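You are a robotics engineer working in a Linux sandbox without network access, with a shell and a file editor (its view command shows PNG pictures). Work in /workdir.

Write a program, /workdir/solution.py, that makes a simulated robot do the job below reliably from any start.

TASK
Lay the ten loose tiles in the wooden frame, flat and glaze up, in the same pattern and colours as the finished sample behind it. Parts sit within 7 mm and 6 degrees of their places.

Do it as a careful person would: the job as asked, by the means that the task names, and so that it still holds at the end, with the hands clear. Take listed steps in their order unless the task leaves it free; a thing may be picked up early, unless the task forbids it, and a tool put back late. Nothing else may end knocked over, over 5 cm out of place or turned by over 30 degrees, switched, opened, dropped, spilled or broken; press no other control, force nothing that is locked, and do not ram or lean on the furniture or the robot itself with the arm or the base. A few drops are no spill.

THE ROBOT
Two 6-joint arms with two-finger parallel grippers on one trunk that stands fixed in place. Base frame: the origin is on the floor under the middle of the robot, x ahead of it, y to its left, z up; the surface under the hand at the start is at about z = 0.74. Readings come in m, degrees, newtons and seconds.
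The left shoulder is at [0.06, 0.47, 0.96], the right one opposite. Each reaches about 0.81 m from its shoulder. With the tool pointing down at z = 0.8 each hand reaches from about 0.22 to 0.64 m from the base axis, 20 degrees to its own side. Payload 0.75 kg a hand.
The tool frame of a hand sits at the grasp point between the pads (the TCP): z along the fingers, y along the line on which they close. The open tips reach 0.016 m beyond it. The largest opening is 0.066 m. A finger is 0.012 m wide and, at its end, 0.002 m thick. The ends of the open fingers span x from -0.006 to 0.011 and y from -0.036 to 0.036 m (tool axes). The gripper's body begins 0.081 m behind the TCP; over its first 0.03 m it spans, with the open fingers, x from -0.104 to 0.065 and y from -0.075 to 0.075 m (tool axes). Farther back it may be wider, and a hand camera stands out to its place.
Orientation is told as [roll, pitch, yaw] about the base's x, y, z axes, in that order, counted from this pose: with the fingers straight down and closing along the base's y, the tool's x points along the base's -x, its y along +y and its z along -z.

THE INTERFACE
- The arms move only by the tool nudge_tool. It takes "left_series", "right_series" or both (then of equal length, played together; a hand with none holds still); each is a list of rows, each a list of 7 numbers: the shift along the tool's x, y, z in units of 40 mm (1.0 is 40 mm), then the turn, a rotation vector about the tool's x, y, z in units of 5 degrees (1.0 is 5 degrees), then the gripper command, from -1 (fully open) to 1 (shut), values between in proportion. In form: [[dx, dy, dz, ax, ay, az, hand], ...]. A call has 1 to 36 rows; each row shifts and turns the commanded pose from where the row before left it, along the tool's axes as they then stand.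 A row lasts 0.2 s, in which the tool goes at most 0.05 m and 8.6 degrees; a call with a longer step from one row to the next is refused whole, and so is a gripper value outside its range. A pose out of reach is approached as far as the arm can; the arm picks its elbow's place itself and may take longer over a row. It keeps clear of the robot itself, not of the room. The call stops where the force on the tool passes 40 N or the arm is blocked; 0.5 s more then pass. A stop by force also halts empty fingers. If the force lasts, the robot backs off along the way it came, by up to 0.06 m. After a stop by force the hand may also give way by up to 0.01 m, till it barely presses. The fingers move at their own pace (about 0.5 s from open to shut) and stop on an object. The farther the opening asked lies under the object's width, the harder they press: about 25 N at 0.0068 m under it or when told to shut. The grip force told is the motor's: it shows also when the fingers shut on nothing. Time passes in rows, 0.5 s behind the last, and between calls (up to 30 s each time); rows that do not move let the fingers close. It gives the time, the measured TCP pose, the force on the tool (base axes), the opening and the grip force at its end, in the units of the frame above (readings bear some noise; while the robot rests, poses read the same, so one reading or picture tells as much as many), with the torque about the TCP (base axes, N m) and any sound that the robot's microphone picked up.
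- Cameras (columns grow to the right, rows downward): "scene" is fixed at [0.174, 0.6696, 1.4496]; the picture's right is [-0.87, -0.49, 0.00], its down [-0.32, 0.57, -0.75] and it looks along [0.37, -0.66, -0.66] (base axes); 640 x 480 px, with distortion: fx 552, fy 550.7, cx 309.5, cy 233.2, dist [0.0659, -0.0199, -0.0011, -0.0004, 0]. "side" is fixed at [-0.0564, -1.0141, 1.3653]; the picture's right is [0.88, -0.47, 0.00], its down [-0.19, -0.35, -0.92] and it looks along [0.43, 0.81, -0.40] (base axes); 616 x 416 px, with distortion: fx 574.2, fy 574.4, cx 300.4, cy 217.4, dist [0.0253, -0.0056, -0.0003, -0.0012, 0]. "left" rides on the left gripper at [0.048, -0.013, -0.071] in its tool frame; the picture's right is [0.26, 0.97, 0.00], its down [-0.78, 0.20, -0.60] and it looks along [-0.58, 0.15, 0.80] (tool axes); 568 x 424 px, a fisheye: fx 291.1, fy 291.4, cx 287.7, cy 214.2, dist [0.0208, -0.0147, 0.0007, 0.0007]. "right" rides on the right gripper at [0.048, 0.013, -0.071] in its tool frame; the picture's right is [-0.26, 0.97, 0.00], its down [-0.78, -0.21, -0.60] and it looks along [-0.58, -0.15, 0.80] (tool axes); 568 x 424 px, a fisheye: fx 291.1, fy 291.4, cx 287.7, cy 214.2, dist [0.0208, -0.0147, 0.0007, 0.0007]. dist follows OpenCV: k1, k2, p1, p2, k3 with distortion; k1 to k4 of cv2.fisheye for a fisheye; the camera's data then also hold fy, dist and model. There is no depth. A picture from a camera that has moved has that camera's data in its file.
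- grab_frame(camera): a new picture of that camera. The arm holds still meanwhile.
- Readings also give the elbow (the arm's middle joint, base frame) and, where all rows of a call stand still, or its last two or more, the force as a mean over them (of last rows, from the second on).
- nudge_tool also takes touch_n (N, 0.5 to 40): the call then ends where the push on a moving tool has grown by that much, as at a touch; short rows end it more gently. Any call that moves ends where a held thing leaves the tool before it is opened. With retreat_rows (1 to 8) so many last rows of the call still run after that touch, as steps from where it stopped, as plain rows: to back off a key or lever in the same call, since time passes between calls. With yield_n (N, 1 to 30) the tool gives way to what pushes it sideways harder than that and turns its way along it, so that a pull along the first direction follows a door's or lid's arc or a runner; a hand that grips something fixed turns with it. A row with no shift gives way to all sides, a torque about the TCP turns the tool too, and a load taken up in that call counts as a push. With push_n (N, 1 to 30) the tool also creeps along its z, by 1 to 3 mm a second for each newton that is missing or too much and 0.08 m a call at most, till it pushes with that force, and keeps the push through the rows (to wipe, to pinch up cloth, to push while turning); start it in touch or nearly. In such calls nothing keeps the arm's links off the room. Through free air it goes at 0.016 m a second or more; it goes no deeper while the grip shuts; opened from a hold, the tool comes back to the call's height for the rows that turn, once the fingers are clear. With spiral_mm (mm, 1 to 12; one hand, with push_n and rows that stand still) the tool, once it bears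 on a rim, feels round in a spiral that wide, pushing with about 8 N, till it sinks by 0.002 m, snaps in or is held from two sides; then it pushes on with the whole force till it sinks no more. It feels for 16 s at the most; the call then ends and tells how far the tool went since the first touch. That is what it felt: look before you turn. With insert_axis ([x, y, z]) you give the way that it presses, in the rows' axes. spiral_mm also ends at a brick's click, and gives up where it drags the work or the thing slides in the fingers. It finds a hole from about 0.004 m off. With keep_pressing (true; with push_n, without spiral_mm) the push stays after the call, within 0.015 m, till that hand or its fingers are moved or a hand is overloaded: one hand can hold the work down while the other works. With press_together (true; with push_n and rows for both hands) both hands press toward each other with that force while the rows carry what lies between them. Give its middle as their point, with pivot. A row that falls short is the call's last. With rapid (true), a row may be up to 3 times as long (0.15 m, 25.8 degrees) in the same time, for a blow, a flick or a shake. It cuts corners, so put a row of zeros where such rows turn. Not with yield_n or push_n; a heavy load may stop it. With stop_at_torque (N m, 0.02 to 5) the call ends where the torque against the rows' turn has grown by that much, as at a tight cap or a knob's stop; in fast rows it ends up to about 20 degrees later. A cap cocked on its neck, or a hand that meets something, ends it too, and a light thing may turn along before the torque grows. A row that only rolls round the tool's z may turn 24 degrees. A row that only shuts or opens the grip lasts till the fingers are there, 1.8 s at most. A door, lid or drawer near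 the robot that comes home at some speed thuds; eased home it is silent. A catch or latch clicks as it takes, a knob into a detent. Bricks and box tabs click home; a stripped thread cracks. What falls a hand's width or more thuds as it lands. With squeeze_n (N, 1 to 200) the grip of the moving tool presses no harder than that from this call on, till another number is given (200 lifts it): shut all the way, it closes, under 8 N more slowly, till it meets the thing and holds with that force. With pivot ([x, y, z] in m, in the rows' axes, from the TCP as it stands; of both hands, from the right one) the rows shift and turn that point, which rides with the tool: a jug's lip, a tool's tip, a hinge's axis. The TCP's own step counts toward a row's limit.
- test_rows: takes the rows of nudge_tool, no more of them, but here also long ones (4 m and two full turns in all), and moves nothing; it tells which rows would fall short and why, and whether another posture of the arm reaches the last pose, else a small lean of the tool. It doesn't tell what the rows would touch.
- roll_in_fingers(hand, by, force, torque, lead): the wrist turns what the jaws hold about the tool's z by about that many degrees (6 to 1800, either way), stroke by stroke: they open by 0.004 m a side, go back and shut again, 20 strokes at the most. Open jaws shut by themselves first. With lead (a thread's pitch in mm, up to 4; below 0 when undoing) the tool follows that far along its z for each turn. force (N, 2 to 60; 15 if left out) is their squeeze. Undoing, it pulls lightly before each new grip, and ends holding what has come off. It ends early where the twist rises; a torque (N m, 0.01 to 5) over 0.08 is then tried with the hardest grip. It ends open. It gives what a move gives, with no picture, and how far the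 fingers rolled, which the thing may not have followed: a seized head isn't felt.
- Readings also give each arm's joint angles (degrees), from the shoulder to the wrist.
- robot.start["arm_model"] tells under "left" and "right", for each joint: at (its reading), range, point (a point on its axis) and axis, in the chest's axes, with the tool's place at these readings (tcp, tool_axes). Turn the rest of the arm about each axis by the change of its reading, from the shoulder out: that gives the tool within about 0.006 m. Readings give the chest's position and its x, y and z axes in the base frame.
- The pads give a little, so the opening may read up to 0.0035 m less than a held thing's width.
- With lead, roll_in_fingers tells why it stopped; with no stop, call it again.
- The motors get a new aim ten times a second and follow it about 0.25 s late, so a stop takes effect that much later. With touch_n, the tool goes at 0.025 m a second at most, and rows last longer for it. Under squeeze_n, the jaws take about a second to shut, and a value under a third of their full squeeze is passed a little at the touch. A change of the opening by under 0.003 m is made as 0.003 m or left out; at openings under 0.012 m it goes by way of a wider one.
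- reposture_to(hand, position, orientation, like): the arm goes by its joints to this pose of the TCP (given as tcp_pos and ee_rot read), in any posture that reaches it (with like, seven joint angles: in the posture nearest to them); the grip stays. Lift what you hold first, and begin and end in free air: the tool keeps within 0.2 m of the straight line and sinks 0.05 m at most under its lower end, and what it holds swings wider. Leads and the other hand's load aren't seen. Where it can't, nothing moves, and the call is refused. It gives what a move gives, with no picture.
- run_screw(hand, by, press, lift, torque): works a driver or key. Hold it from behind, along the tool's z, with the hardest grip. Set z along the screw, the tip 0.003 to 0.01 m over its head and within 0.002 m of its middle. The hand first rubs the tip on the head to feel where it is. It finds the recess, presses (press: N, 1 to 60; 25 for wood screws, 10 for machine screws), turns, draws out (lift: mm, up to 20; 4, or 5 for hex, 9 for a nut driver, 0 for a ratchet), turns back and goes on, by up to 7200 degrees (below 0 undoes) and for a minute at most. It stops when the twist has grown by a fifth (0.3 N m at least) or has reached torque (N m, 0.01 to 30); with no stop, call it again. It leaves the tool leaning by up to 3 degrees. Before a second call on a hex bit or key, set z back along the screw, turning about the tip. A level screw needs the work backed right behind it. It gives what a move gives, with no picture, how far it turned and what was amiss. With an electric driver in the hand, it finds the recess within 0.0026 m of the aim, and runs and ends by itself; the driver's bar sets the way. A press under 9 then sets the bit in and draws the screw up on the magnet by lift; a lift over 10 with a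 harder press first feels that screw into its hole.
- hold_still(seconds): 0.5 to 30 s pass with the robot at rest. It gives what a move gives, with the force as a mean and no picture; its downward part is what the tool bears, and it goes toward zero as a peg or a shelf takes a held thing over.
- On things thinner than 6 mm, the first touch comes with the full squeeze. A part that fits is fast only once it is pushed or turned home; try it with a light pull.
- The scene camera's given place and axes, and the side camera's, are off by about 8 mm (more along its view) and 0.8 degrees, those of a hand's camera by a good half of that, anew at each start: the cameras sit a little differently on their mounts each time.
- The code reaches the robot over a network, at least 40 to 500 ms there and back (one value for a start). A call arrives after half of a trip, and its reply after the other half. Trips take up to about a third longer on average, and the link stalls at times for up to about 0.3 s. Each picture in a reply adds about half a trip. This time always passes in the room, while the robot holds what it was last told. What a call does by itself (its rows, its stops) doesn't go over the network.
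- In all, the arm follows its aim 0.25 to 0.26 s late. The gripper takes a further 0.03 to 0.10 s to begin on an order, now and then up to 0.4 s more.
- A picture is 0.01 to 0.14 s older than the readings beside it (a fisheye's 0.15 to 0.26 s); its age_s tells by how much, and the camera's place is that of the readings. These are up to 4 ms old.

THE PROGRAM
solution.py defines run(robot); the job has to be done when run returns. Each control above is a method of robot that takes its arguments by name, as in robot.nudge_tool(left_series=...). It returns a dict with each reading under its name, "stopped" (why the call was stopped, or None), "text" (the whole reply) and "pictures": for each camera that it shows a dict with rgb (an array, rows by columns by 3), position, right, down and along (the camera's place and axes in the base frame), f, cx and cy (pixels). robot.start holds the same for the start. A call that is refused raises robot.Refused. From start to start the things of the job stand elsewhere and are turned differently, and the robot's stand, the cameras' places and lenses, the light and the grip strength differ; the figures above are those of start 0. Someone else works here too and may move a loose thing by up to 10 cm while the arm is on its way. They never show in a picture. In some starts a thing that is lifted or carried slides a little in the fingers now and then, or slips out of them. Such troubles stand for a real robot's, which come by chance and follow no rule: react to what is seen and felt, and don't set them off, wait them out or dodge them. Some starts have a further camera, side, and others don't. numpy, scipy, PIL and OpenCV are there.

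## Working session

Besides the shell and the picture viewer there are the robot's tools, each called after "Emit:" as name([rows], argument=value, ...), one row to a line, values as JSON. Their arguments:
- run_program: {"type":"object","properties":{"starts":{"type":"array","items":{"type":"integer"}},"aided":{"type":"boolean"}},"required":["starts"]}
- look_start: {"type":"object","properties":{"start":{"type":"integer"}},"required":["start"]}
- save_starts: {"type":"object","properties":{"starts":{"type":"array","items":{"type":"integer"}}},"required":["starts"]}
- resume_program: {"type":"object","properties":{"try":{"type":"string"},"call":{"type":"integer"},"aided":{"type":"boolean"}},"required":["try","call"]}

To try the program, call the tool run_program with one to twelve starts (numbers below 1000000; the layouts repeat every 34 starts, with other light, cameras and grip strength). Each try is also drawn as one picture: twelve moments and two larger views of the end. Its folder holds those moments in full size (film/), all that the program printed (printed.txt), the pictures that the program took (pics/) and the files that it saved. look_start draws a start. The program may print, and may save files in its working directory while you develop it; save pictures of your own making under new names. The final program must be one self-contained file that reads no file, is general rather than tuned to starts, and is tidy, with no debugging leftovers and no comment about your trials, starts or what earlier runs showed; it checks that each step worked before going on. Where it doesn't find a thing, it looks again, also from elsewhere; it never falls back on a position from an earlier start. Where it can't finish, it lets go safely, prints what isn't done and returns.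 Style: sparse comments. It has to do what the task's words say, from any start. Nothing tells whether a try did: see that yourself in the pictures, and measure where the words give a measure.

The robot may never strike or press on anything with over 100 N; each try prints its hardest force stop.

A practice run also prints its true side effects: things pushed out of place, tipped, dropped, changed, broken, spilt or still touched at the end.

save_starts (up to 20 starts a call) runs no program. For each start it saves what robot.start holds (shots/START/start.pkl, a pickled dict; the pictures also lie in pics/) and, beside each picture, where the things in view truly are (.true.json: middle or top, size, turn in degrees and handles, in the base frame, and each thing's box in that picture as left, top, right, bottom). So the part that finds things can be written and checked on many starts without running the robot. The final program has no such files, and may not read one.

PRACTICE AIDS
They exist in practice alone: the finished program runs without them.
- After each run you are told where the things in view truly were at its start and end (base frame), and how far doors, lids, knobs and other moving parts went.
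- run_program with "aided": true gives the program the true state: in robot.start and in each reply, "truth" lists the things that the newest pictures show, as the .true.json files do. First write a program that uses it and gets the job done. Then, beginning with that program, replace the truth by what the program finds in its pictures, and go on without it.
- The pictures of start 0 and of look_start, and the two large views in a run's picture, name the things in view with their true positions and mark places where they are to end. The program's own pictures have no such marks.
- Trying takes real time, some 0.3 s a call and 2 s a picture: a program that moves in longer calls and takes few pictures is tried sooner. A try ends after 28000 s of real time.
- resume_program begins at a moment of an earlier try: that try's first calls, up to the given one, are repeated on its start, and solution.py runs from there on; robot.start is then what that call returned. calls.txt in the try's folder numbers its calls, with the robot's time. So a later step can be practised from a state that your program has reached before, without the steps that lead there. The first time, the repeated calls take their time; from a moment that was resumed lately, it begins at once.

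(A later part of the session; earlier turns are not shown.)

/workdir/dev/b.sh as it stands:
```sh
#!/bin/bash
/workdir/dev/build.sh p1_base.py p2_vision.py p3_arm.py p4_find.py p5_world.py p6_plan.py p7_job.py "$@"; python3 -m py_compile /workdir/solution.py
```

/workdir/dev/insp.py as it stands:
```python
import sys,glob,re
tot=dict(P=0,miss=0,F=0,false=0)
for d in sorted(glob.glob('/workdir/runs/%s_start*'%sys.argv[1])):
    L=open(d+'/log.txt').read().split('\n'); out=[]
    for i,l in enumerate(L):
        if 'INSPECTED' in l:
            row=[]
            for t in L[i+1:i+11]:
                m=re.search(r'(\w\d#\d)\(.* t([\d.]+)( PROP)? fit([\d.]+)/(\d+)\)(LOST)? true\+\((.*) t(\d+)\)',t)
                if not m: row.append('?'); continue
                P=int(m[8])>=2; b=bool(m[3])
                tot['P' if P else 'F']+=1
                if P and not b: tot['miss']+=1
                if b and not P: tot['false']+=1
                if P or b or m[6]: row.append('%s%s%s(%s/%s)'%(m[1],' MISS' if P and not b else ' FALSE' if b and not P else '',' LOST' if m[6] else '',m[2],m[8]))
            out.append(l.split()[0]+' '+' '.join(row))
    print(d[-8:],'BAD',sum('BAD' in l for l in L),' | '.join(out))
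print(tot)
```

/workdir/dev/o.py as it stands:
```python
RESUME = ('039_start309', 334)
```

Emit:
resume_program(try="039_start309", call=334, aided=true)

```text
start 309: the program ran to its end; ended at 772 s after 89 calls; force stops 0; side effects: none; picture: runs/040_start309/film.png
truly, at the start (base frame, m): oblong tile middle [0.465, 0.245, 0.757], turned -87.0 degrees; square tile middle [0.486, 0.377, 0.757], turned 170.0 degrees; oblong tile middle [0.55, -0.225, 0.757], turned -92.0 degrees; oblong tile middle [0.635, 0.245, 0.757], turned -93.0 degrees; oblong tile middle [0.645, -0.261, 0.757], turned -14.0 degrees; oblong tile middle [0.465, -0.225, 0.757], turned -86.0 degrees; oblong tile middle [0.55, 0.245, 0.757], turned -91.0 degrees; square tile middle [0.595, 0.36, 0.757], turned -94.0 degrees; square tile middle [0.595, -0.34, 0.757], turned -87.0 degrees; square tile middle [0.5, -0.34, 0.757], turned -96.0 degrees; wooden frame middle [0.545, 0.01, 0.761], turned -90.0 degrees; tile kit board middle [0.555, 0.01, 0.746], turned -90.0 degrees
truly, at the end (base frame, m): oblong tile middle [0.468, 0.062, 0.769], turned -90.0 degrees; square tile middle [0.47, -0.014, 0.769], turned -180.0 degrees; oblong tile middle [0.598, 0.037, 0.769], turned 0.0 degrees; oblong tile middle [0.547, 0.089, 0.769], turned 0.0 degrees; oblong tile middle [0.572, -0.043, 0.769], turned 90.0 degrees; oblong tile middle [0.494, -0.067, 0.769], turned 0.0 degrees; oblong tile middle [0.522, 0.011, 0.769], turned -90.0 degrees; square tile middle [0.624, 0.087, 0.769], turned -90.0 degrees; square tile middle [0.623, -0.014, 0.769], turned -90.0 degrees; square tile middle [0.624, -0.066, 0.769], turned -90.0 degrees
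All tiles are laid.
calls 423 clock 772.1
```

```bash
cd /workdir/dev && : > o.py && ./b.sh h1.py o_leave.py
```

```text
(no output)
```

Emit:
run_program(starts=[348,354,364,365,345,349,358,350,351,352,353,355], aided=true)

```text
start 348: the program ran to its end; ended at 747 s after 563 calls; force stops 0; side effects: none; picture: runs/041_start348/film.png
truly, at the start (base frame, m): oblong tile middle [0.515, 0.245, 0.757], turned -87.0 degrees; square tile middle [0.55, 0.36, 0.757], turned -85.0 degrees; oblong tile middle [0.6, -0.225, 0.757], turned -92.0 degrees; oblong tile middle [0.685, 0.245, 0.757], turned -93.0 degrees; oblong tile middle [0.685, -0.225, 0.757], turned -88.0 degrees; oblong tile middle [0.497, -0.225, 0.757], turned -175.0 degrees; oblong tile middle [0.6, 0.245, 0.757], turned -91.0 degrees; square tile middle [0.639, 0.346, 0.757], turned -100.0 degrees; square tile middle [0.626, -0.348, 0.757], turned 74.0 degrees; square tile middle [0.55, -0.34, 0.757], turned -96.0 degrees; wooden frame middle [0.595, 0.01, 0.761], turned -90.0 degrees
truly, at the end (base frame, m): oblong tile middle [0.517, 0.063, 0.769], turned -89.0 degrees; square tile middle [0.518, -0.013, 0.769], turned -90.0 degrees; oblong tile middle [0.648, 0.038, 0.769], turned 1.0 degrees; oblong tile middle [0.598, 0.088, 0.769], turned 1.0 degrees; oblong tile middle [0.624, -0.042, 0.769], turned -90.0 degrees; oblong tile middle [0.543, -0.068, 0.769], turned -180.0 degrees; oblong tile middle [0.573, 0.011, 0.769], turned -88.0 degrees; square tile middle [0.674, 0.088, 0.769], turned -89.0 degrees; square tile middle [0.674, -0.014, 0.769], turned 90.0 degrees; square tile middle [0.674, -0.068, 0.769], turned -90.0 degrees
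All tiles are laid.
calls 563 clock 746.6

start 354: the program ran to its end; ended at 1214 s after 865 calls; force stops 0; side effects: none; picture: runs/041_start354/film.png
truly, at the start (base frame, m): oblong tile middle [0.515, 0.245, 0.757], turned -87.0 degrees; square tile middle [0.55, 0.36, 0.757], turned -85.0 degrees; oblong tile middle [0.6, -0.225, 0.757], turned -92.0 degrees; oblong tile middle [0.685, 0.245, 0.757], turned -93.0 degrees; oblong tile middle [0.685, -0.225, 0.757], turned -88.0 degrees; oblong tile middle [0.506, -0.209, 0.757], turned 65.0 degrees; oblong tile middle [0.6, 0.245, 0.757], turned -91.0 degrees; square tile middle [0.639, 0.368, 0.757], turned -35.0 degrees; square tile middle [0.645, -0.34, 0.757], turned -87.0 degrees; square tile middle [0.55, -0.34, 0.757], turned -96.0 degrees; wooden frame middle [0.595, 0.01, 0.761], turned -90.0 degrees; tile kit board middle [0.605, 0.01, 0.746], turned -90.0 degrees
truly, at the end (base frame, m): oblong tile middle [0.517, 0.062, 0.769], turned -90.0 degrees; square tile middle [0.518, -0.014, 0.769], turned -90.0 degrees; oblong tile middle [0.649, 0.037, 0.769], turned 0.0 degrees; oblong tile middle [0.598, 0.088, 0.769], turned 0.0 degrees; oblong tile middle [0.624, -0.042, 0.769], turned -90.0 degrees; oblong tile middle [0.544, -0.067, 0.769], turned 0.0 degrees; oblong tile middle [0.573, 0.012, 0.769], turned -90.0 degrees; square tile middle [0.674, 0.087, 0.769], turned 0.0 degrees; square tile middle [0.674, -0.013, 0.769], turned -90.0 degrees; square tile middle [0.674, -0.068, 0.769], turned -91.0 degrees
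All tiles are laid.
calls 865 clock 1214.4

start 364: the program ran to its end; ended at 955 s after 587 calls; force stops 0; side effects: none; picture: runs/041_start364/film.png
truly, at the start (base frame, m): oblong tile middle [0.515, 0.245, 0.757], turned -87.0 degrees; square tile middle [0.55, 0.36, 0.757], turned -85.0 degrees; oblong tile middle [0.6, -0.225, 0.757], turned -92.0 degrees; oblong tile middle [0.685, 0.245, 0.757], turned -93.0 degrees; oblong tile middle [0.685, -0.225, 0.757], turned -88.0 degrees; oblong tile middle [0.515, -0.225, 0.757], turned -86.0 degrees; oblong tile middle [0.6, 0.245, 0.757], turned -91.0 degrees; square tile middle [0.645, 0.36, 0.757], turned -94.0 degrees; square tile middle [0.645, -0.34, 0.757], turned -87.0 degrees; square tile middle [0.55, -0.34, 0.757], turned -96.0 degrees; wooden frame middle [0.595, 0.01, 0.761], turned -90.0 degrees; tile kit board middle [0.605, 0.01, 0.746], turned -90.0 degrees
truly, at the end (base frame, m): oblong tile middle [0.52, 0.062, 0.769], turned -89.0 degrees; square tile middle [0.519, -0.013, 0.769], turned -89.0 degrees; oblong tile middle [0.648, 0.038, 0.769], turned 1.0 degrees; oblong tile middle [0.598, 0.088, 0.769], turned 0.0 degrees; oblong tile middle [0.624, -0.042, 0.769], turned -90.0 degrees; oblong tile middle [0.543, -0.067, 0.769], turned 0.0 degrees; oblong tile middle [0.572, 0.011, 0.769], turned -90.0 degrees; square tile middle [0.674, 0.089, 0.769], turned -90.0 degrees; square tile middle [0.674, -0.013, 0.769], turned -90.0 degrees; square tile middle [0.674, -0.066, 0.769], turned -90.0 degrees
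All tiles are laid.
calls 587 clock 955.1

start 365: the program ran to its end; ended at 935 s after 644 calls; force stops 0; side effects: none; picture: runs/041_start365/film.png
truly, at the start (base frame, m): oblong tile middle [0.515, 0.245, 0.757], turned -87.0 degrees; square tile middle [0.55, 0.36, 0.757], turned -85.0 degrees; oblong tile middle [0.583, -0.192, 0.757], turned -90.0 degrees; oblong tile middle [0.685, 0.245, 0.757], turned -93.0 degrees; oblong tile middle [0.685, -0.225, 0.757], turned -88.0 degrees; oblong tile middle [0.515, -0.225, 0.757], turned -86.0 degrees; oblong tile middle [0.6, 0.245, 0.757], turned -91.0 degrees; square tile middle [0.645, 0.36, 0.757], turned -94.0 degrees; square tile middle [0.645, -0.34, 0.757], turned -87.0 degrees; square tile middle [0.54, -0.327, 0.757], turned 161.0 degrees; wooden frame middle [0.595, 0.01, 0.761], turned -90.0 degrees; tile kit board middle [0.605, 0.01, 0.746], turned -90.0 degrees
truly, at the end (base frame, m): oblong tile middle [0.518, 0.062, 0.769], turned -90.0 degrees; square tile middle [0.523, -0.014, 0.769], turned -89.0 degrees; oblong tile middle [0.648, 0.039, 0.769], turned -180.0 degrees; oblong tile middle [0.598, 0.089, 0.769], turned 0.0 degrees; oblong tile middle [0.624, -0.042, 0.769], turned -90.0 degrees; oblong tile middle [0.544, -0.068, 0.769], turned 0.0 degrees; oblong tile middle [0.573, 0.013, 0.769], turned -89.0 degrees; square tile middle [0.674, 0.089, 0.769], turned -90.0 degrees; square tile middle [0.674, -0.017, 0.769], turned -90.0 degrees; square tile middle [0.674, -0.067, 0.769], turned -180.0 degrees
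All tiles are laid.
calls 644 clock 935.0

start 345: the program ran to its end; ended at 773 s after 504 calls; force stops 0; side effects: none; picture: runs/041_start345/film.png
truly, at the start (base frame, m): oblong tile middle [0.465, 0.195, 0.757], turned -87.0 degrees; square tile middle [0.5, 0.31, 0.757], turned -85.0 degrees; oblong tile middle [0.55, -0.275, 0.757], turned -92.0 degrees; oblong tile middle [0.635, 0.195, 0.757], turned -93.0 degrees; oblong tile middle [0.635, -0.275, 0.757], turned -88.0 degrees; oblong tile middle [0.462, -0.294, 0.757], turned -69.0 degrees; oblong tile middle [0.55, 0.195, 0.757], turned -91.0 degrees; square tile middle [0.577, 0.307, 0.757], turned 34.0 degrees; square tile middle [0.585, -0.385, 0.757], turned 144.0 degrees; square tile middle [0.5, -0.39, 0.757], turned -96.0 degrees; wooden frame middle [0.545, -0.04, 0.761], turned -90.0 degrees; tile kit board middle [0.555, -0.04, 0.746], turned -90.0 degrees
truly, at the end (base frame, m): oblong tile middle [0.467, 0.012, 0.769], turned -90.0 degrees; square tile middle [0.468, -0.067, 0.769], turned -91.0 degrees; oblong tile middle [0.598, -0.017, 0.769], turned 179.0 degrees; oblong tile middle [0.547, 0.036, 0.769], turned 0.0 degrees; oblong tile middle [0.573, -0.093, 0.769], turned -91.0 degrees; oblong tile middle [0.493, -0.118, 0.769], turned -1.0 degrees; oblong tile middle [0.521, -0.043, 0.769], turned -92.0 degrees; square tile middle [0.624, 0.037, 0.769], turned 0.0 degrees; square tile middle [0.624, -0.068, 0.769], turned 179.0 degrees; square tile middle [0.623, -0.118, 0.769], turned -91.0 degrees
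All tiles are laid.
calls 504 clock 772.7

start 349: the program ran to its end; ended at 895 s after 477 calls; force stops 0; side effects: none; picture: runs/041_start349/film.png
truly, at the start (base frame, m): oblong tile middle [0.465, 0.195, 0.757], turned -87.0 degrees; square tile middle [0.486, 0.33, 0.757], turned -41.0 degrees; oblong tile middle [0.55, -0.275, 0.757], turned -92.0 degrees; oblong tile middle [0.635, 0.195, 0.757], turned -93.0 degrees; oblong tile middle [0.635, -0.275, 0.757], turned -88.0 degrees; oblong tile middle [0.465, -0.275, 0.757], turned -86.0 degrees; oblong tile middle [0.55, 0.195, 0.757], turned -91.0 degrees; square tile middle [0.595, 0.31, 0.757], turned -94.0 degrees; square tile middle [0.608, -0.387, 0.757], turned 8.0 degrees; square tile middle [0.5, -0.39, 0.757], turned -96.0 degrees; wooden frame middle [0.545, -0.04, 0.761], turned -90.0 degrees; tile kit board middle [0.555, -0.04, 0.746], turned -90.0 degrees
truly, at the end (base frame, m): oblong tile middle [0.468, 0.012, 0.769], turned -90.0 degrees; square tile middle [0.468, -0.069, 0.769], turned 0.0 degrees; oblong tile middle [0.598, -0.016, 0.769], turned 180.0 degrees; oblong tile middle [0.548, 0.035, 0.769], turned 1.0 degrees; oblong tile middle [0.573, -0.092, 0.769], turned -90.0 degrees; oblong tile middle [0.496, -0.119, 0.769], turned 0.0 degrees; oblong tile middle [0.521, -0.042, 0.769], turned -89.0 degrees; square tile middle [0.624, 0.038, 0.769], turned -89.0 degrees; square tile middle [0.624, -0.067, 0.769], turned 0.0 degrees; square tile middle [0.624, -0.118, 0.769], turned -90.0 degrees
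All tiles are laid.
calls 477 clock 894.7

start 358: the program ran to its end; ended at 698 s after 412 calls; force stops 0; side effects: none; picture: runs/041_start358/film.png
truly, at the start (base frame, m): oblong tile middle [0.465, 0.195, 0.757], turned -87.0 degrees; square tile middle [0.5, 0.31, 0.757], turned -85.0 degrees; oblong tile middle [0.55, -0.275, 0.757], turned -92.0 degrees; oblong tile middle [0.635, 0.195, 0.757], turned -93.0 degrees; oblong tile middle [0.635, -0.275, 0.757], turned -88.0 degrees; oblong tile middle [0.449, -0.282, 0.757], turned 85.0 degrees; oblong tile middle [0.55, 0.195, 0.757], turned -91.0 degrees; square tile middle [0.595, 0.31, 0.757], turned -94.0 degrees; square tile middle [0.596, -0.377, 0.757], turned -174.0 degrees; square tile middle [0.5, -0.39, 0.757], turned -96.0 degrees; wooden frame middle [0.545, -0.04, 0.761], turned -90.0 degrees; tile kit board middle [0.555, -0.04, 0.746], turned -90.0 degrees
truly, at the end (base frame, m): oblong tile middle [0.467, 0.012, 0.769], turned -90.0 degrees; square tile middle [0.467, -0.067, 0.769], turned -91.0 degrees; oblong tile middle [0.598, -0.016, 0.769], turned 179.0 degrees; oblong tile middle [0.546, 0.038, 0.769], turned 0.0 degrees; oblong tile middle [0.573, -0.093, 0.769], turned -90.0 degrees; oblong tile middle [0.494, -0.119, 0.769], turned 0.0 degrees; oblong tile middle [0.521, -0.042, 0.769], turned -89.0 degrees; square tile middle [0.622, 0.038, 0.769], turned -90.0 degrees; square tile middle [0.624, -0.069, 0.769], turned 180.0 degrees; square tile middle [0.624, -0.119, 0.769], turned -90.0 degrees
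All tiles are laid.
calls 412 clock 698.0

start 350: the program ran to its end; ended at 901 s after 542 calls; force stops 0; side effects: none; picture: runs/041_start350/film.png
truly, at the start (base frame, m): oblong tile middle [0.465, 0.245, 0.757], turned -87.0 degrees; square tile middle [0.5, 0.36, 0.757], turned -85.0 degrees; oblong tile middle [0.55, -0.225, 0.757], turned -92.0 degrees; oblong tile middle [0.635, 0.245, 0.757], turned -93.0 degrees; oblong tile middle [0.635, -0.225, 0.757], turned -88.0 degrees; oblong tile middle [0.465, -0.225, 0.757], turned -86.0 degrees; oblong tile middle [0.55, 0.245, 0.757], turned -91.0 degrees; square tile middle [0.595, 0.36, 0.757], turned -94.0 degrees; square tile middle [0.609, -0.345, 0.757], turned -177.0 degrees; square tile middle [0.5, -0.34, 0.757], turned -96.0 degrees; wooden frame middle [0.545, 0.01, 0.761], turned -90.0 degrees; tile kit board middle [0.555, 0.01, 0.746], turned -90.0 degrees
truly, at the end (base frame, m): oblong tile middle [0.469, 0.063, 0.769], turned -90.0 degrees; square tile middle [0.47, -0.012, 0.769], turned -90.0 degrees; oblong tile middle [0.599, 0.037, 0.769], turned 0.0 degrees; oblong tile middle [0.548, 0.09, 0.769], turned 0.0 degrees; oblong tile middle [0.576, -0.041, 0.769], turned -90.0 degrees; oblong tile middle [0.495, -0.068, 0.769], turned 0.0 degrees; oblong tile middle [0.523, 0.012, 0.769], turned -90.0 degrees; square tile middle [0.624, 0.088, 0.769], turned -90.0 degrees; square tile middle [0.625, -0.013, 0.769], turned -180.0 degrees; square tile middle [0.626, -0.067, 0.769], turned -90.0 degrees
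All tiles are laid.
calls 542 clock 900.9

start 351: the program ran to its end; ended at 767 s after 457 calls; force stops 0; side effects: none; picture: runs/041_start351/film.png
truly, at the start (base frame, m): oblong tile middle [0.465, 0.245, 0.757], turned -87.0 degrees; square tile middle [0.481, 0.365, 0.757], turned 125.0 degrees; oblong tile middle [0.55, -0.225, 0.757], turned -92.0 degrees; oblong tile middle [0.635, 0.245, 0.757], turned -93.0 degrees; oblong tile middle [0.635, -0.225, 0.757], turned -88.0 degrees; oblong tile middle [0.465, -0.225, 0.757], turned -86.0 degrees; oblong tile middle [0.55, 0.245, 0.757], turned -91.0 degrees; square tile middle [0.595, 0.36, 0.757], turned -94.0 degrees; square tile middle [0.598, -0.356, 0.757], turned -88.0 degrees; square tile middle [0.5, -0.34, 0.757], turned -96.0 degrees; wooden frame middle [0.545, 0.01, 0.761], turned -90.0 degrees; tile kit board middle [0.555, 0.01, 0.746], turned -90.0 degrees
truly, at the end (base frame, m): oblong tile middle [0.467, 0.063, 0.769], turned -90.0 degrees; square tile middle [0.467, -0.014, 0.769], turned 90.0 degrees; oblong tile middle [0.598, 0.038, 0.769], turned 0.0 degrees; oblong tile middle [0.548, 0.088, 0.769], turned 0.0 degrees; oblong tile middle [0.574, -0.039, 0.769], turned -90.0 degrees; oblong tile middle [0.494, -0.067, 0.769], turned 0.0 degrees; oblong tile middle [0.522, 0.012, 0.769], turned -90.0 degrees; square tile middle [0.624, 0.089, 0.769], turned -90.0 degrees; square tile middle [0.624, -0.012, 0.769], turned -90.0 degrees; square tile middle [0.624, -0.067, 0.769], turned -90.0 degrees
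All tiles are laid.
calls 457 clock 766.6

start 352: the program ran to its end; ended at 685 s after 459 calls; force stops 0; side effects: none; picture: runs/041_start352/film.png
truly, at the start (base frame, m): oblong tile middle [0.465, 0.245, 0.757], turned -87.0 degrees; square tile middle [0.487, 0.346, 0.757], turned -29.0 degrees; oblong tile middle [0.55, -0.225, 0.757], turned -92.0 degrees; oblong tile middle [0.635, 0.245, 0.757], turned -93.0 degrees; oblong tile middle [0.635, -0.225, 0.757], turned -88.0 degrees; oblong tile middle [0.465, -0.225, 0.757], turned -86.0 degrees; oblong tile middle [0.55, 0.245, 0.757], turned -91.0 degrees; square tile middle [0.595, 0.36, 0.757], turned -94.0 degrees; square tile middle [0.595, -0.34, 0.757], turned -87.0 degrees; square tile middle [0.5, -0.34, 0.757], turned -96.0 degrees; wooden frame middle [0.545, 0.01, 0.761], turned -90.0 degrees; tile kit board middle [0.555, 0.01, 0.746], turned -90.0 degrees
truly, at the end (base frame, m): oblong tile middle [0.468, 0.063, 0.769], turned -90.0 degrees; square tile middle [0.468, -0.013, 0.769], turned 0.0 degrees; oblong tile middle [0.598, 0.037, 0.769], turned 0.0 degrees; oblong tile middle [0.548, 0.089, 0.769], turned 0.0 degrees; oblong tile middle [0.574, -0.042, 0.769], turned -90.0 degrees; oblong tile middle [0.493, -0.067, 0.769], turned 0.0 degrees; oblong tile middle [0.522, 0.013, 0.769], turned -90.0 degrees; square tile middle [0.624, 0.088, 0.769], turned -90.0 degrees; square tile middle [0.624, -0.013, 0.769], turned -90.0 degrees; square tile middle [0.624, -0.067, 0.769], turned -90.0 degrees
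All tiles are laid.
calls 459 clock 684.7

start 353: the program ran to its end; ended at 636 s after 368 calls; force stops 0; side effects: none; picture: runs/041_start353/film.png
truly, at the start (base frame, m): oblong tile middle [0.465, 0.245, 0.757], turned -87.0 degrees; square tile middle [0.5, 0.36, 0.757], turned -85.0 degrees; oblong tile middle [0.55, -0.225, 0.757], turned -92.0 degrees; oblong tile middle [0.635, 0.245, 0.757], turned -93.0 degrees; oblong tile middle [0.635, -0.225, 0.757], turned -88.0 degrees; oblong tile middle [0.465, -0.225, 0.757], turned -86.0 degrees; oblong tile middle [0.55, 0.245, 0.757], turned -91.0 degrees; square tile middle [0.595, 0.36, 0.757], turned -94.0 degrees; square tile middle [0.595, -0.34, 0.757], turned -87.0 degrees; square tile middle [0.5, -0.34, 0.757], turned -96.0 degrees; wooden frame middle [0.545, 0.01, 0.761], turned -90.0 degrees; tile kit board middle [0.555, 0.01, 0.746], turned -90.0 degrees
truly, at the end (base frame, m): oblong tile middle [0.468, 0.063, 0.769], turned -90.0 degrees; square tile middle [0.469, -0.015, 0.769], turned -93.0 degrees; oblong tile middle [0.598, 0.038, 0.769], turned 0.0 degrees; oblong tile middle [0.546, 0.089, 0.769], turned 0.0 degrees; oblong tile middle [0.572, -0.043, 0.769], turned -91.0 degrees; oblong tile middle [0.493, -0.067, 0.769], turned -1.0 degrees; oblong tile middle [0.521, 0.01, 0.769], turned -90.0 degrees; square tile middle [0.624, 0.088, 0.769], turned -90.0 degrees; square tile middle [0.623, -0.012, 0.769], turned -91.0 degrees; square tile middle [0.624, -0.068, 0.769], turned -90.0 degrees
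All tiles are laid.
calls 368 clock 635.9

start 355: the program ran to its end; ended at 687 s after 493 calls; force stops 0; side effects: none; picture: runs/041_start355/film.png
truly, at the start (base frame, m): oblong tile middle [0.465, 0.245, 0.757], turned -87.0 degrees; square tile middle [0.487, 0.347, 0.757], turned 136.0 degrees; oblong tile middle [0.55, -0.225, 0.757], turned -92.0 degrees; oblong tile middle [0.635, 0.245, 0.757], turned -93.0 degrees; oblong tile middle [0.635, -0.225, 0.757], turned -88.0 degrees; oblong tile middle [0.465, -0.225, 0.757], turned -86.0 degrees; oblong tile middle [0.55, 0.245, 0.757], turned -91.0 degrees; square tile middle [0.609, 0.347, 0.757], turned -12.0 degrees; square tile middle [0.595, -0.34, 0.757], turned -87.0 degrees; square tile middle [0.5, -0.34, 0.757], turned -96.0 degrees; wooden frame middle [0.545, 0.01, 0.761], turned -90.0 degrees; tile kit board middle [0.555, 0.01, 0.746], turned -90.0 degrees
truly, at the end (base frame, m): oblong tile middle [0.468, 0.063, 0.769], turned -90.0 degrees; square tile middle [0.467, -0.013, 0.769], turned -180.0 degrees; oblong tile middle [0.598, 0.038, 0.769], turned 0.0 degrees; oblong tile middle [0.548, 0.088, 0.769], turned 0.0 degrees; oblong tile middle [0.573, -0.042, 0.769], turned -91.0 degrees; oblong tile middle [0.493, -0.067, 0.769], turned 0.0 degrees; oblong tile middle [0.522, 0.012, 0.769], turned -89.0 degrees; square tile middle [0.624, 0.088, 0.769], turned 0.0 degrees; square tile middle [0.624, -0.012, 0.769], turned -90.0 degrees; square tile middle [0.623, -0.064, 0.769], turned -92.0 degrees
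All tiles are laid.
calls 493 clock 687.1
```

```bash
cd /workdir && cp dev/fallback_029.py solution.py; python dev/insp.py 041
```

```text
start345 BAD 4 [472 B1#2(9.0/9) | [503 
start348 BAD 0 [562 
start349 BAD 5 [443 B1#4(7.9/8) G2#0(12.8/12) | [476 
start350 BAD 3 [341 Y1#6 FALSE(2.5/0) W2#0(4.3/4) Y1#8(8.0/9) G2#5(4.0/4) | [541 
start351 BAD 3 [406 W2#1(7.8/9) W2#5(17.7/18) | [456 
start352 BAD 2 [438 G2#3(4.2/4) | [458 
start353 BAD 0 [367 
start354 BAD 3 [817 W2#2(7.2/8) G2#8(4.1/4) B1#7(8.0/8) W2#5(3.9/4) | [864 
start355 BAD 2 [472 Y1#8(9.4/9) | [492 
start358 BAD 2 [377 W2#5(8.0/9) | [390 W2#5(8.4/9) | [411 
start364 BAD 2 [566 G2#2(5.9/6) | [586 
start365 BAD 3 [623 G2#8(7.9/8) | [643 
{'P': 18, 'miss': 0, 'F': 212, 'false': 1}
```

```bash
cd /workdir && sed -n '/FIRST/,$p' runs/041_start350/log.txt | grep -vE "look|landing|stock" | cut -c1-190 | head -60; echo ======; grep -vE "look|landing|stock|^   " runs/041_start354/log.txt | cut -c1-170 | tail -n +4 | head -110
```

```text
[328 523s] FIRST
[341 553s] INSPECTED 
   [8.7 0.1] Y1#6(82.3,80.4,12.2 y-0.1 t2.5 PROP fit0.62/48) true+(-2.3,-0.4,-0.2 y1.1 t0) 
   [2.6 0. ] W2#2(2.3,79.3,5.0 y-180.0 t0.0 fit0.86/117) true+(-1.3,-0.3,0.0 y0.0 t0) 
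   [4.9 0.5] W2#0(55.6,26.3,8.3 y-179.5 t4.3 PROP fit0.91/69) true+(-1.6,-0.3,0.7 y0.5 t4) 
   [2.1 0.1] B1#1(78.7,-24.0,5.0 y90.1 t0.0 fit0.75/38) true+(-0.7,-0.0,0.0 y0.9 t0) 
   [5. 0.] Y1#8(75.2,-80.7,8.1 y0.0 t8.0 PROP fit0.73/49) true+(-1.2,0.7,0.9 y-0.0 t9) 
   [4.8 1.7] G2#5(23.6,-54.9,8.0 y88.3 t4.0 PROP fit0.75/77) true+(-0.6,-0.1,1.0 y-0.3 t4) 
   [2.8 2.3] G2#3(-24.8,2.5,5.0 y87.7 t0.0 fit0.76/102) true+(-0.2,-0.5,0.0 y0.3 t0) 
   [185.2   3.2] G2#9(-81.0,236.8,-7.0 y93.2 t0.0 fit0.61/2) true+(-1.0,-2.8,0.0 y-0.2 t0) 
   [380.4   4.8] B1#7(-45.0,352.7,-7.0 y4.8 t0.0 fit0.00/0) true+(-2.0,-3.7,0.0 y0.2 t0) 
   [161.7  86.5] W2#4(-83.4,-236.1,-7.0 y93.5 t0.0 fit0.74/5) true+(1.4,0.1,0.0 y0.5 t0)
[341 553s] PUSH left Y1#6(82.3,80.4,12.2 y-0.1 t2.5 PROP fit0.62/48) true+(-2.3,-0.4,-0.2 y1.1 t0) az-32 lean47 cost 1.25 dir-179 len6.3 at [24.8, 0.0, 0.3]
[354 581s] PUSH left W2#0(56.0,26.2,7.6 y-179.3 t4.7 PROP fit0.84/23) true+(-2.0,-0.2,1.4 y0.3 t4) az-35 lean54 cost 1.81 dir-178 len6.3 at [-50.7, -0.1, 1.4]
[365 598s] PUSH left W2#0(53.7,27.1,9.5 y-179.5 t3.4 PROP fit0.81/21) true+(-0.7,-1.1,-1.5 y0.5 t4) az-35 lean54 cost 1.82 dir-179 len3.6 at [-50.8, 0.0, 1.4]
[377 616s] PUSH left W2#0(53.7,27.1,9.6 y-179.5 t3.3 PROP fit0.85/21) true+(-0.7,-1.1,-1.6 y0.5 t4) az-35 lean54 cost 1.83 dir-179 len3.7 at [-50.8, 0.0, 1.4]
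[387 632s] PUSH right Y1#8(75.2,-80.8,8.1 y-0.5 t9.1 PROP fit0.70/6) true+(-1.2,0.8,0.9 y0.5 t9) az8 lean47 cost 0.74 dir89 len7.0 at [0.01, -24.26, 0.36]
[399 660s] PUSH right G2#5(23.3,-54.2,7.6 y87.9 t3.6 PROP fit0.77/35) true+(-0.3,-0.8,1.4 y0.1 t4) az36 lean25 cost 0.45 dir88 len7.0 at [-50.7, 0.0, 0.3]
[410 677s] PICK left G2#9(-81.4,236.6,-7.0 y93.2 t0.0 fit0.71/10) true+(-0.6,-2.6,0.0 y-0.2 t0) az-86 lean35 cost 0.01 pt [0.0, 0.0, 0.0] open 66.0
[420 698s] SET the green tile at row 4, column 1 slot [-78.0, 52.0, 5.0] hold [-0.74, 0.04, -0.04] gap 49.2
[434 717s]   misfit [3.49, 0.21]
[434 717s] PUSH left G2#9(-78.1,54.2,7.7 y90.2 t3.8 PROP fit0.75/28) true+(0.1,-0.2,0.3 y0.8 t4) az-90 lean4 cost 0.11 dir-89 len8.9 at [50.7, 0.0, 0.3]
[445 734s] PUSH left G2#3(-25.5,3.2,5.0 y88.4 t0.0 fit0.81/13) true+(0.5,-1.2,0.0 y-0.4 t0) az-47 lean25 cost 0.28 dir-1 len3.5 at [-19.69, 25.0, 0.3]
[457 751s] PUSH left G2#3(-25.0,1.6,5.0 y89.2 t0.0 fit0.77/14) true+(1.0,-0.6,0.0 y-0.2 t0) az-22 lean47 cost 0.31 dir0 len2.5 at [-17.38, 25.0, 0.3]
[468 766s] PICK left B1#7(-46.7,353.2,-7.0 y5.0 t0.0 fit0.00/0) true+(-0.3,-4.2,0.0 y0.0 t0) az-84 lean29 cost 0.02 pt [0.0, 0.0, 0.0] open 66.0
[478 783s] SET the blue tile at row 4, column 3 slot [-78.0, -26.0, 5.0] hold [0.06, -0.05, 0.75] gap 48.8
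[495 806s]   misfit [3.48, 0.1]
[495 806s] PUSH right G2#5(26.4,-51.4,5.0 y88.6 t0.0 fit0.81/9) true+(-0.4,-0.6,0.0 y0.4 t0) az65 lean47 cost 0.75 dir-1 len3.5 at [-13.95, 25.0, 0.3]
[507 831s] PICK right W2#4(-83.7,-236.7,-7.0 y93.7 t0.0 fit0.00/0) true+(1.7,0.7,0.0 y0.3 t0) az-86 lean29 cost 0.16 pt [0.0, 0.0, 0.0] open 66.0
[517 849s] SET the white tile at row 3, column 4 slot [-52.0, -78.0, 5.0] hold [-0.62, -0.58, 0.07] gap 49.2
[532 871s]   misfit [0.92, 0.36]
[541 895s] INSPECTED 
   [0.7 0.1] Y1#6(78.0,77.3,5.0 y0.1 t0.0 fit0.53/35) true+(-1.0,-0.3,0.0 y-0.1 t0) 
   [1.8 0.2] W2#2(1.4,79.0,5.0 y-179.8 t0.0 fit0.83/60) true+(-0.4,-0.0,0.0 y-0.2 t0) 
   [1.2 0.1] W2#0(53.2,26.1,5.0 y179.9 t0.0 fit0.90/49) true+(-1.2,-0.1,0.0 y0.1 t0) 
   [2.3 0. ] B1#1(79.4,-24.2,5.0 y90.0 t0.0 fit0.85/36) true+(-1.4,0.2,0.0 y-0.0 t0) 
   [1.1 0.3] Y1#8(78.8,-78.7,5.0 y-0.3 t0.0 fit0.78/33) true+(0.2,0.7,0.0 y0.3 t0) 
   [2.7 0.2] G2#5(28.6,-52.7,5.0 y89.8 t0.0 fit0.88/41) true+(0.4,0.7,0.0 y0.2 t0) 
   [2.5 0.6] G2#3(-23.6,0.6,5.0 y89.4 t0.0 fit0.72/66) true+(-0.4,0.4,0.0 y0.6 t0) 
   [0.7 0.2] G2#9(-78.4,52.6,5.0 y90.2 t0.0 fit0.65/53) true+(0.4,-0.6,0.0 y-0.2 t0) 
   [2.6 0.2] B1#7(-77.4,-23.5,5.0 y0.2 t0.0 fit0.77/60) true+(0.4,0.5,0.0 y-0.2 t0) 
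   [1.3 0.3] W2#4(-52.6,-79.2,5.0 y179.7 t0.0 fit0.98/50) true+(0.6,0.2,0.0 y0.3 t0)
[542 901s] END cpu 75.53
======
[18 44s] 
[18 44s] PICK left Y1#6(44.7,359.5,-7.0 y54.4 t0.0 fit0.58/3) true+(-0.7,-1.5,0.0 y0.6 t0) az-35 lean47 cost 2.9 pt [0.0, 11.0, 0.0] open 66.0
[28 62s] SET the yellow tile at row 1, column 1 slot [78.0, 78.0, 5.0] hold [-8.65, 0.19, 7.47] gap 49.0
[29 67s] STOP stopped in row 13 (left hand): the held thing left the tool; the commanded pose is now the measured one
[29 67s] UPSET stopped in row 13 (left hand): the held thing left the tool; the commanded pose is now the measured one
[29 67s]   misfit [287.9, 35.5]
[29 67s] RECOVER
[31 68s] SEARCH Y1#6(41.3,99.5,0.0 y54.6 t2.6 fit0.53/6)LOST true+(1.7,65.5,-2.0 y17.4 t13)
[34 76s]   -> Y1#6(44.5,168.1,-7.0 y71.4 t0.0 fit0.53/6) true+(-1.5,-3.1,5.0 y0.6 t13)
[34 76s] PICK left Y1#6(44.5,168.1,-7.0 y71.4 t0.0 fit0.53/6) true+(-1.5,-3.1,5.0 y0.6 t13) az-18 lean47 cost 3.33 pt [0.0, 5.5, 0.0] open 66.0
[36 81s] UPSET the tile lies otherwise than thought
[36 81s] RECOVER
[38 83s] PICK left Y1#6(36.8,167.7,-1.2 y74.6 t5.2 PROP fit0.30/20) true+(6.2,-2.7,-0.8 y-2.6 t13) az-12 lean42 cost 2.93 pt [0.0, 5.5, 0.0] open 66.0
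[49 93s] UPSET something has moved
[49 93s] RECOVER
[51 95s] SEARCH Y1#6(33.2,168.3,-4.3 y71.8 t7.6 PROP fit0.14/12)LOST true+(9.8,-3.3,2.3 y0.2 t13)
[53 98s]   -> Y1#6(43.5,165.8,-7.0 y71.9 t0.0 fit0.38/19) true+(-0.5,-0.8,5.0 y0.1 t13)
[53 98s] PICK left Y1#6(43.5,165.8,-7.0 y71.9 t0.0 fit0.38/19) true+(-0.5,-0.8,5.0 y0.1 t13) az-18 lean47 cost 3.4 pt [0.0, 5.5, 0.0] open 66.0
[55 104s] UPSET something has moved
[55 104s] RECOVER
[57 106s] SEARCH Y1#6(44.4,163.7,-7.0 y71.9 t0.0 fit0.11/19)LOST true+(-1.4,1.3,5.0 y0.1 t13)
[59 109s]   -> Y1#6(43.6,165.8,-7.0 y73.8 t0.0 fit0.39/18) true+(-0.6,-0.8,5.0 y-1.8 t13)
[59 109s] PICK left Y1#6(43.6,165.8,-7.0 y73.8 t0.0 fit0.39/18) true+(-0.6,-0.8,5.0 y-1.8 t13) az-16 lean47 cost 3.54 pt [0.0, 0.0, 0.0] open 61.0
[61 115s] UPSET something has moved
[61 115s] RECOVER
[63 117s] SEARCH Y1#6(44.2,164.5,-7.0 y72.9 t0.0 fit0.17/20)LOST true+(-1.2,0.5,5.0 y-0.9 t13)
[65 120s]   -> Y1#6(43.4,165.8,-7.0 y73.3 t0.0 fit0.37/12) true+(-0.4,-0.8,5.0 y-1.3 t13)
[65 120s] PICK left Y1#6(43.4,165.8,-7.0 y73.3 t0.0 fit0.37/12) true+(-0.4,-0.8,5.0 y-1.3 t13) az-16 lean41 cost 3.64 pt [0.0, 5.5, 0.0] open 66.0
[67 126s] UPSET something has moved
[67 126s] RECOVER
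[69 127s] SEARCH Y1#6(43.5,164.8,-7.0 y72.9 t0.0 fit0.17/20)LOST true+(-0.5,0.2,5.0 y-0.9 t13)
[73 137s]   -> Y1#6(43.6,165.3,-7.0 y70.4 t0.0 fit0.43/20) true+(-0.6,-0.3,5.0 y1.6 t13)
[73 137s] PICK left Y1#6(43.6,165.3,-7.0 y70.4 t0.0 fit0.43/20) true+(-0.6,-0.3,5.0 y1.6 t13) az-19 lean41 cost 3.44 pt [0.0, 5.5, 0.0] open 66.0
[75 142s] UPSET something has moved
[75 142s] RECOVER
[77 144s] SEARCH Y1#6(43.8,164.1,-7.0 y72.1 t0.0 fit0.13/20)LOST true+(-0.8,0.9,5.0 y-0.1 t13)
[79 147s]   -> Y1#6(43.3,165.8,-7.0 y72.2 t0.0 fit0.41/19) true+(-0.3,-0.8,5.0 y-0.2 t13)
[79 147s] PICK left Y1#6(43.3,165.8,-7.0 y72.2 t0.0 fit0.41/19) true+(-0.3,-0.8,5.0 y-0.2 t13) az-17 lean41 cost 3.49 pt [0.0, 5.5, 0.0] open 66.0
[81 153s] UPSET something has moved
[81 153s] RECOVER
[83 154s] SEARCH Y1#6(44.0,164.9,-7.0 y72.9 t0.0 fit0.20/20)LOST true+(-1.0,0.1,5.0 y-0.9 t13)
[87 163s]   -> Y1#6(43.6,165.7,-7.0 y71.0 t0.0 fit0.46/20) true+(-0.6,-0.7,5.0 y1.0 t13)
[87 163s] PICK left Y1#6(43.6,165.7,-7.0 y71.0 t0.0 fit0.46/20) true+(-0.6,-0.7,5.0 y1.0 t13) az-18 lean47 cost 3.44 pt [0.0, 5.5, 0.0] open 66.0
[90 176s] UPSET something has moved
[90 176s] RECOVER
[92 178s] SEARCH Y1#6(44.0,163.5,-7.0 y71.4 t0.0 fit0.13/20)LOST true+(-1.0,1.5,5.0 y0.6 t13)
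[94 181s]   -> Y1#6(43.5,165.7,-7.0 y72.3 t0.0 fit0.37/12) true+(-0.5,-0.7,5.0 y-0.3 t13)
[94 181s] PICK left Y1#6(43.5,165.7,-7.0 y72.3 t0.0 fit0.37/12) true+(-0.5,-0.7,5.0 y-0.3 t13) az-17 lean47 cost 3.65 pt [0.0, 5.5, 0.0] open 66.0
[96 186s] UPSET something has moved
[96 186s] RECOVER
[98 188s] SEARCH Y1#6(44.3,164.4,-7.0 y73.1 t0.0 fit0.15/20)LOST true+(-1.3,0.6,5.0 y-1.1 t13)
[100 192s]   -> Y1#6(43.5,165.9,-7.0 y71.8 t0.0 fit0.40/19) true+(-0.5,-0.9,5.0 y0.2 t13)
[100 192s] PICK left Y1#6(43.5,165.9,-7.0 y71.8 t0.0 fit0.40/19) true+(-0.5,-0.9,5.0 y0.2 t13) az-18 lean47 cost 3.44 pt [0.0, 5.5, 0.0] open 66.0
[102 198s] UPSET the tile lies otherwise than thought
[102 198s] RECOVER
[104 200s] PICK left Y1#6(36.2,168.1,-1.0 y74.4 t5.2 PROP fit0.31/20) true+(6.8,-3.1,-1.0 y-2.4 t13) az-13 lean42 cost 3.1 pt [0.0, 0.0, 0.0] open 66.0
[106 202s] UPSET something has moved
[106 202s] RECOVER
[108 204s] SEARCH Y1#6(36.2,168.3,-0.5 y73.8 t5.3 PROP fit0.30/20)LOST true+(6.8,-3.3,-1.5 y-1.8 t13)
[110 207s]   -> Y1#6(43.5,165.7,-7.0 y71.8 t0.0 fit0.39/18) true+(-0.5,-0.7,5.0 y0.2 t13)
[110 207s] PICK left Y1#6(43.5,165.7,-7.0 y71.8 t0.0 fit0.39/18) true+(-0.5,-0.7,5.0 y0.2 t13) az-18 lean47 cost 3.54 pt [0.0, 5.5, 0.0] open 66.0
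[112 213s] UPSET something has moved
[112 213s] RECOVER
[114 215s] SEARCH Y1#6(44.5,165.0,-7.0 y72.5 t0.0 fit0.14/20)LOST true+(-1.5,0.0,5.0 y-0.5 t13)
[116 219s]   -> Y1#6(43.5,165.8,-7.0 y71.2 t0.0 fit0.37/19) true+(-0.5,-0.8,5.0 y0.8 t13)
[116 219s] PICK left Y1#6(43.5,165.8,-7.0 y71.2 t0.0 fit0.37/19) true+(-0.5,-0.8,5.0 y0.8 t13) az-18 lean47 cost 3.63 pt [0.0, 5.5, 0.0] open 66.0
[118 225s] UPSET something has moved
[118 225s] RECOVER
[120 227s] SEARCH Y1#6(44.1,164.0,-7.0 y72.2 t0.0 fit0.12/20)LOST true+(-1.1,1.0,5.0 y-0.2 t13)
[122 231s]   -> Y1#6(43.4,165.9,-7.0 y71.4 t0.0 fit0.40/19) true+(-0.4,-0.9,5.0 y0.6 t13)
[122 231s] PICK left Y1#6(43.4,165.9,-7.0 y71.4 t0.0 fit0.40/19) true+(-0.4,-0.9,5.0 y0.6 t13) az-18 lean47 cost 3.46 pt [0.0, 5.5, 0.0] open 66.0
[124 237s] UPSET something has moved
[124 237s] RECOVER
[126 239s] SEARCH Y1#6(44.1,163.5,-7.0 y71.6 t0.0 fit0.11/20)LOST true+(-1.1,1.5,5.0 y0.4 t13)
[130 249s]   -> Y1#6(44.1,167.0,-7.0 y73.2 t0.0 fit0.45/20) true+(-1.1,-2.0,5.0 y-1.2 t13)
[130 249s] PICK left Y1#6(44.1,167.0,-7.0 y73.2 t0.0 fit0.45/20) true+(-1.1,-2.0,5.0 y-1.2 t13) az-16 lean47 cost 3.61 pt [0.0, 5.5, 0.0] open 66.0
[132 256s] UPSET something has moved
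[132 256s] RECOVER
[134 258s] SEARCH Y1#6(44.5,164.9,-7.0 y72.6 t0.0 fit0.14/20)LOST true+(-1.5,0.1,5.0 y-0.6 t13)
[136 262s]   -> Y1#6(43.4,165.7,-7.0 y72.1 t0.0 fit0.37/19) true+(-0.4,-0.7,5.0 y-0.1 t13)
[136 262s] PICK left Y1#6(43.4,165.7,-7.0 y72.1 t0.0 fit0.37/19) true+(-0.4,-0.7,5.0 y-0.1 t13) az-17 lean47 cost 3.89 pt [0.0, 0.0, 0.0] open 57.0
[138 268s] UPSET something has moved
[138 268s] RECOVER
[140 270s] SEARCH Y1#6(43.8,164.0,-7.0 y72.5 t0.0 fit0.11/20)LOST true+(-0.8,1.0,5.0 y-0.5 t13)
[142 274s]   -> Y1#6(43.5,165.9,-7.0 y71.8 t0.0 fit0.41/19) true+(-0.5,-0.9,5.0 y0.2 t13)
[142 274s] PICK left Y1#6(43.5,165.9,-7.0 y71.8 t0.0 fit0.41/19) true+(-0.5,-0.9,5.0 y0.2 t13) az-18 lean35 cost 3.96 pt [0.0, 5.5, 0.0] open 66.0
[144 280s] UPSET something has moved
[144 280s] RECOVER
[146 281s] SEARCH Y1#6(43.4,164.7,-7.0 y72.9 t0.0 fit0.19/22)LOST true+(-0.4,0.3,5.0 y-0.9 t13)
[150 291s]   -> Y1#6(43.2,163.7,-7.0 y74.3 t0.0 fit0.47/20) true+(-0.2,1.3,5.0 y-2.3 t13)
[150 291s] PICK left Y1#6(43.2,163.7,-7.0 y74.3 t0.0 fit0.47/20) true+(-0.2,1.3,5.0 y-2.3 t13) az-15 lean47 cost 3.39 pt [0.0, 0.0, 0.0] open 66.0
[152 297s] UPSET something has moved
[152 297s] RECOVER
[154 299s] SEARCH Y1#6(43.9,165.0,-7.0 y73.2 t0.0 fit0.18/22)LOST true+(-0.9,0.0,5.0 y-1.2 t13)
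[156 302s]   -> Y1#6(43.5,165.9,-7.0 y72.2 t0.0 fit0.39/19) true+(-0.5,-0.9,5.0 y-0.2 t13)
[156 302s] PICK left Y1#6(43.5,165.9,-7.0 y72.2 t0.0 fit0.39/19) true+(-0.5,-0.9,5.0 y-0.2 t13) az-17 lean41 cost 3.46 pt [0.0, 5.5, 0.0] open 66.0
[158 308s] UPSET something has moved
[158 308s] RECOVER
[160 310s] SEARCH Y1#6(43.4,164.4,-7.0 y72.3 t0.0 fit0.16/22)LOST true+(-0.4,0.6,5.0 y-0.3 t13)
[162 313s]   -> Y1#6(43.2,165.5,-7.0 y73.2 t0.0 fit0.39/19) true+(-0.2,-0.5,5.0 y-1.2 t13)
[162 313s] PICK left Y1#6(43.2,165.5,-7.0 y73.2 t0.0 fit0.39/19) true+(-0.2,-0.5,5.0 y-1.2 t13) az-16 lean41 cost 3.88 pt [0.0, 0.0, 0.0] open 57.0
[164 319s] UPSET something has moved
[164 319s] RECOVER
[166 321s] SEARCH Y1#6(43.9,164.9,-7.0 y72.7 t0.0 fit0.19/22)LOST true+(-0.9,0.1,5.0 y-0.7 t13)
[170 330s]   -> Y1#6(43.7,165.6,-7.0 y70.1 t0.0 fit0.46/20) true+(-0.7,-0.6,5.0 y1.9 t13)
[170 330s] PICK left Y1#6(43.7,165.6,-7.0 y70.1 t0.0 fit0.46/20) true+(-0.7,-0.6,5.0 y1.9 t13) az-19 lean41 cost 4.2 pt [0.0, 5.5, 0.0] open 66.0
[172 336s] UPSET something has moved
[172 336s] RECOVER
[174 338s] SEARCH Y1#6(44.0,164.2,-7.0 y71.8 t0.0 fit0.14/20)LOST true+(-1.0,0.8,5.0 y0.2 t13)
[176 341s]   -> Y1#6(43.5,166.0,-7.0 y71.6 t0.0 fit0.38/19) true+(-0.5,-1.0,5.0 y0.4 t13)
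```

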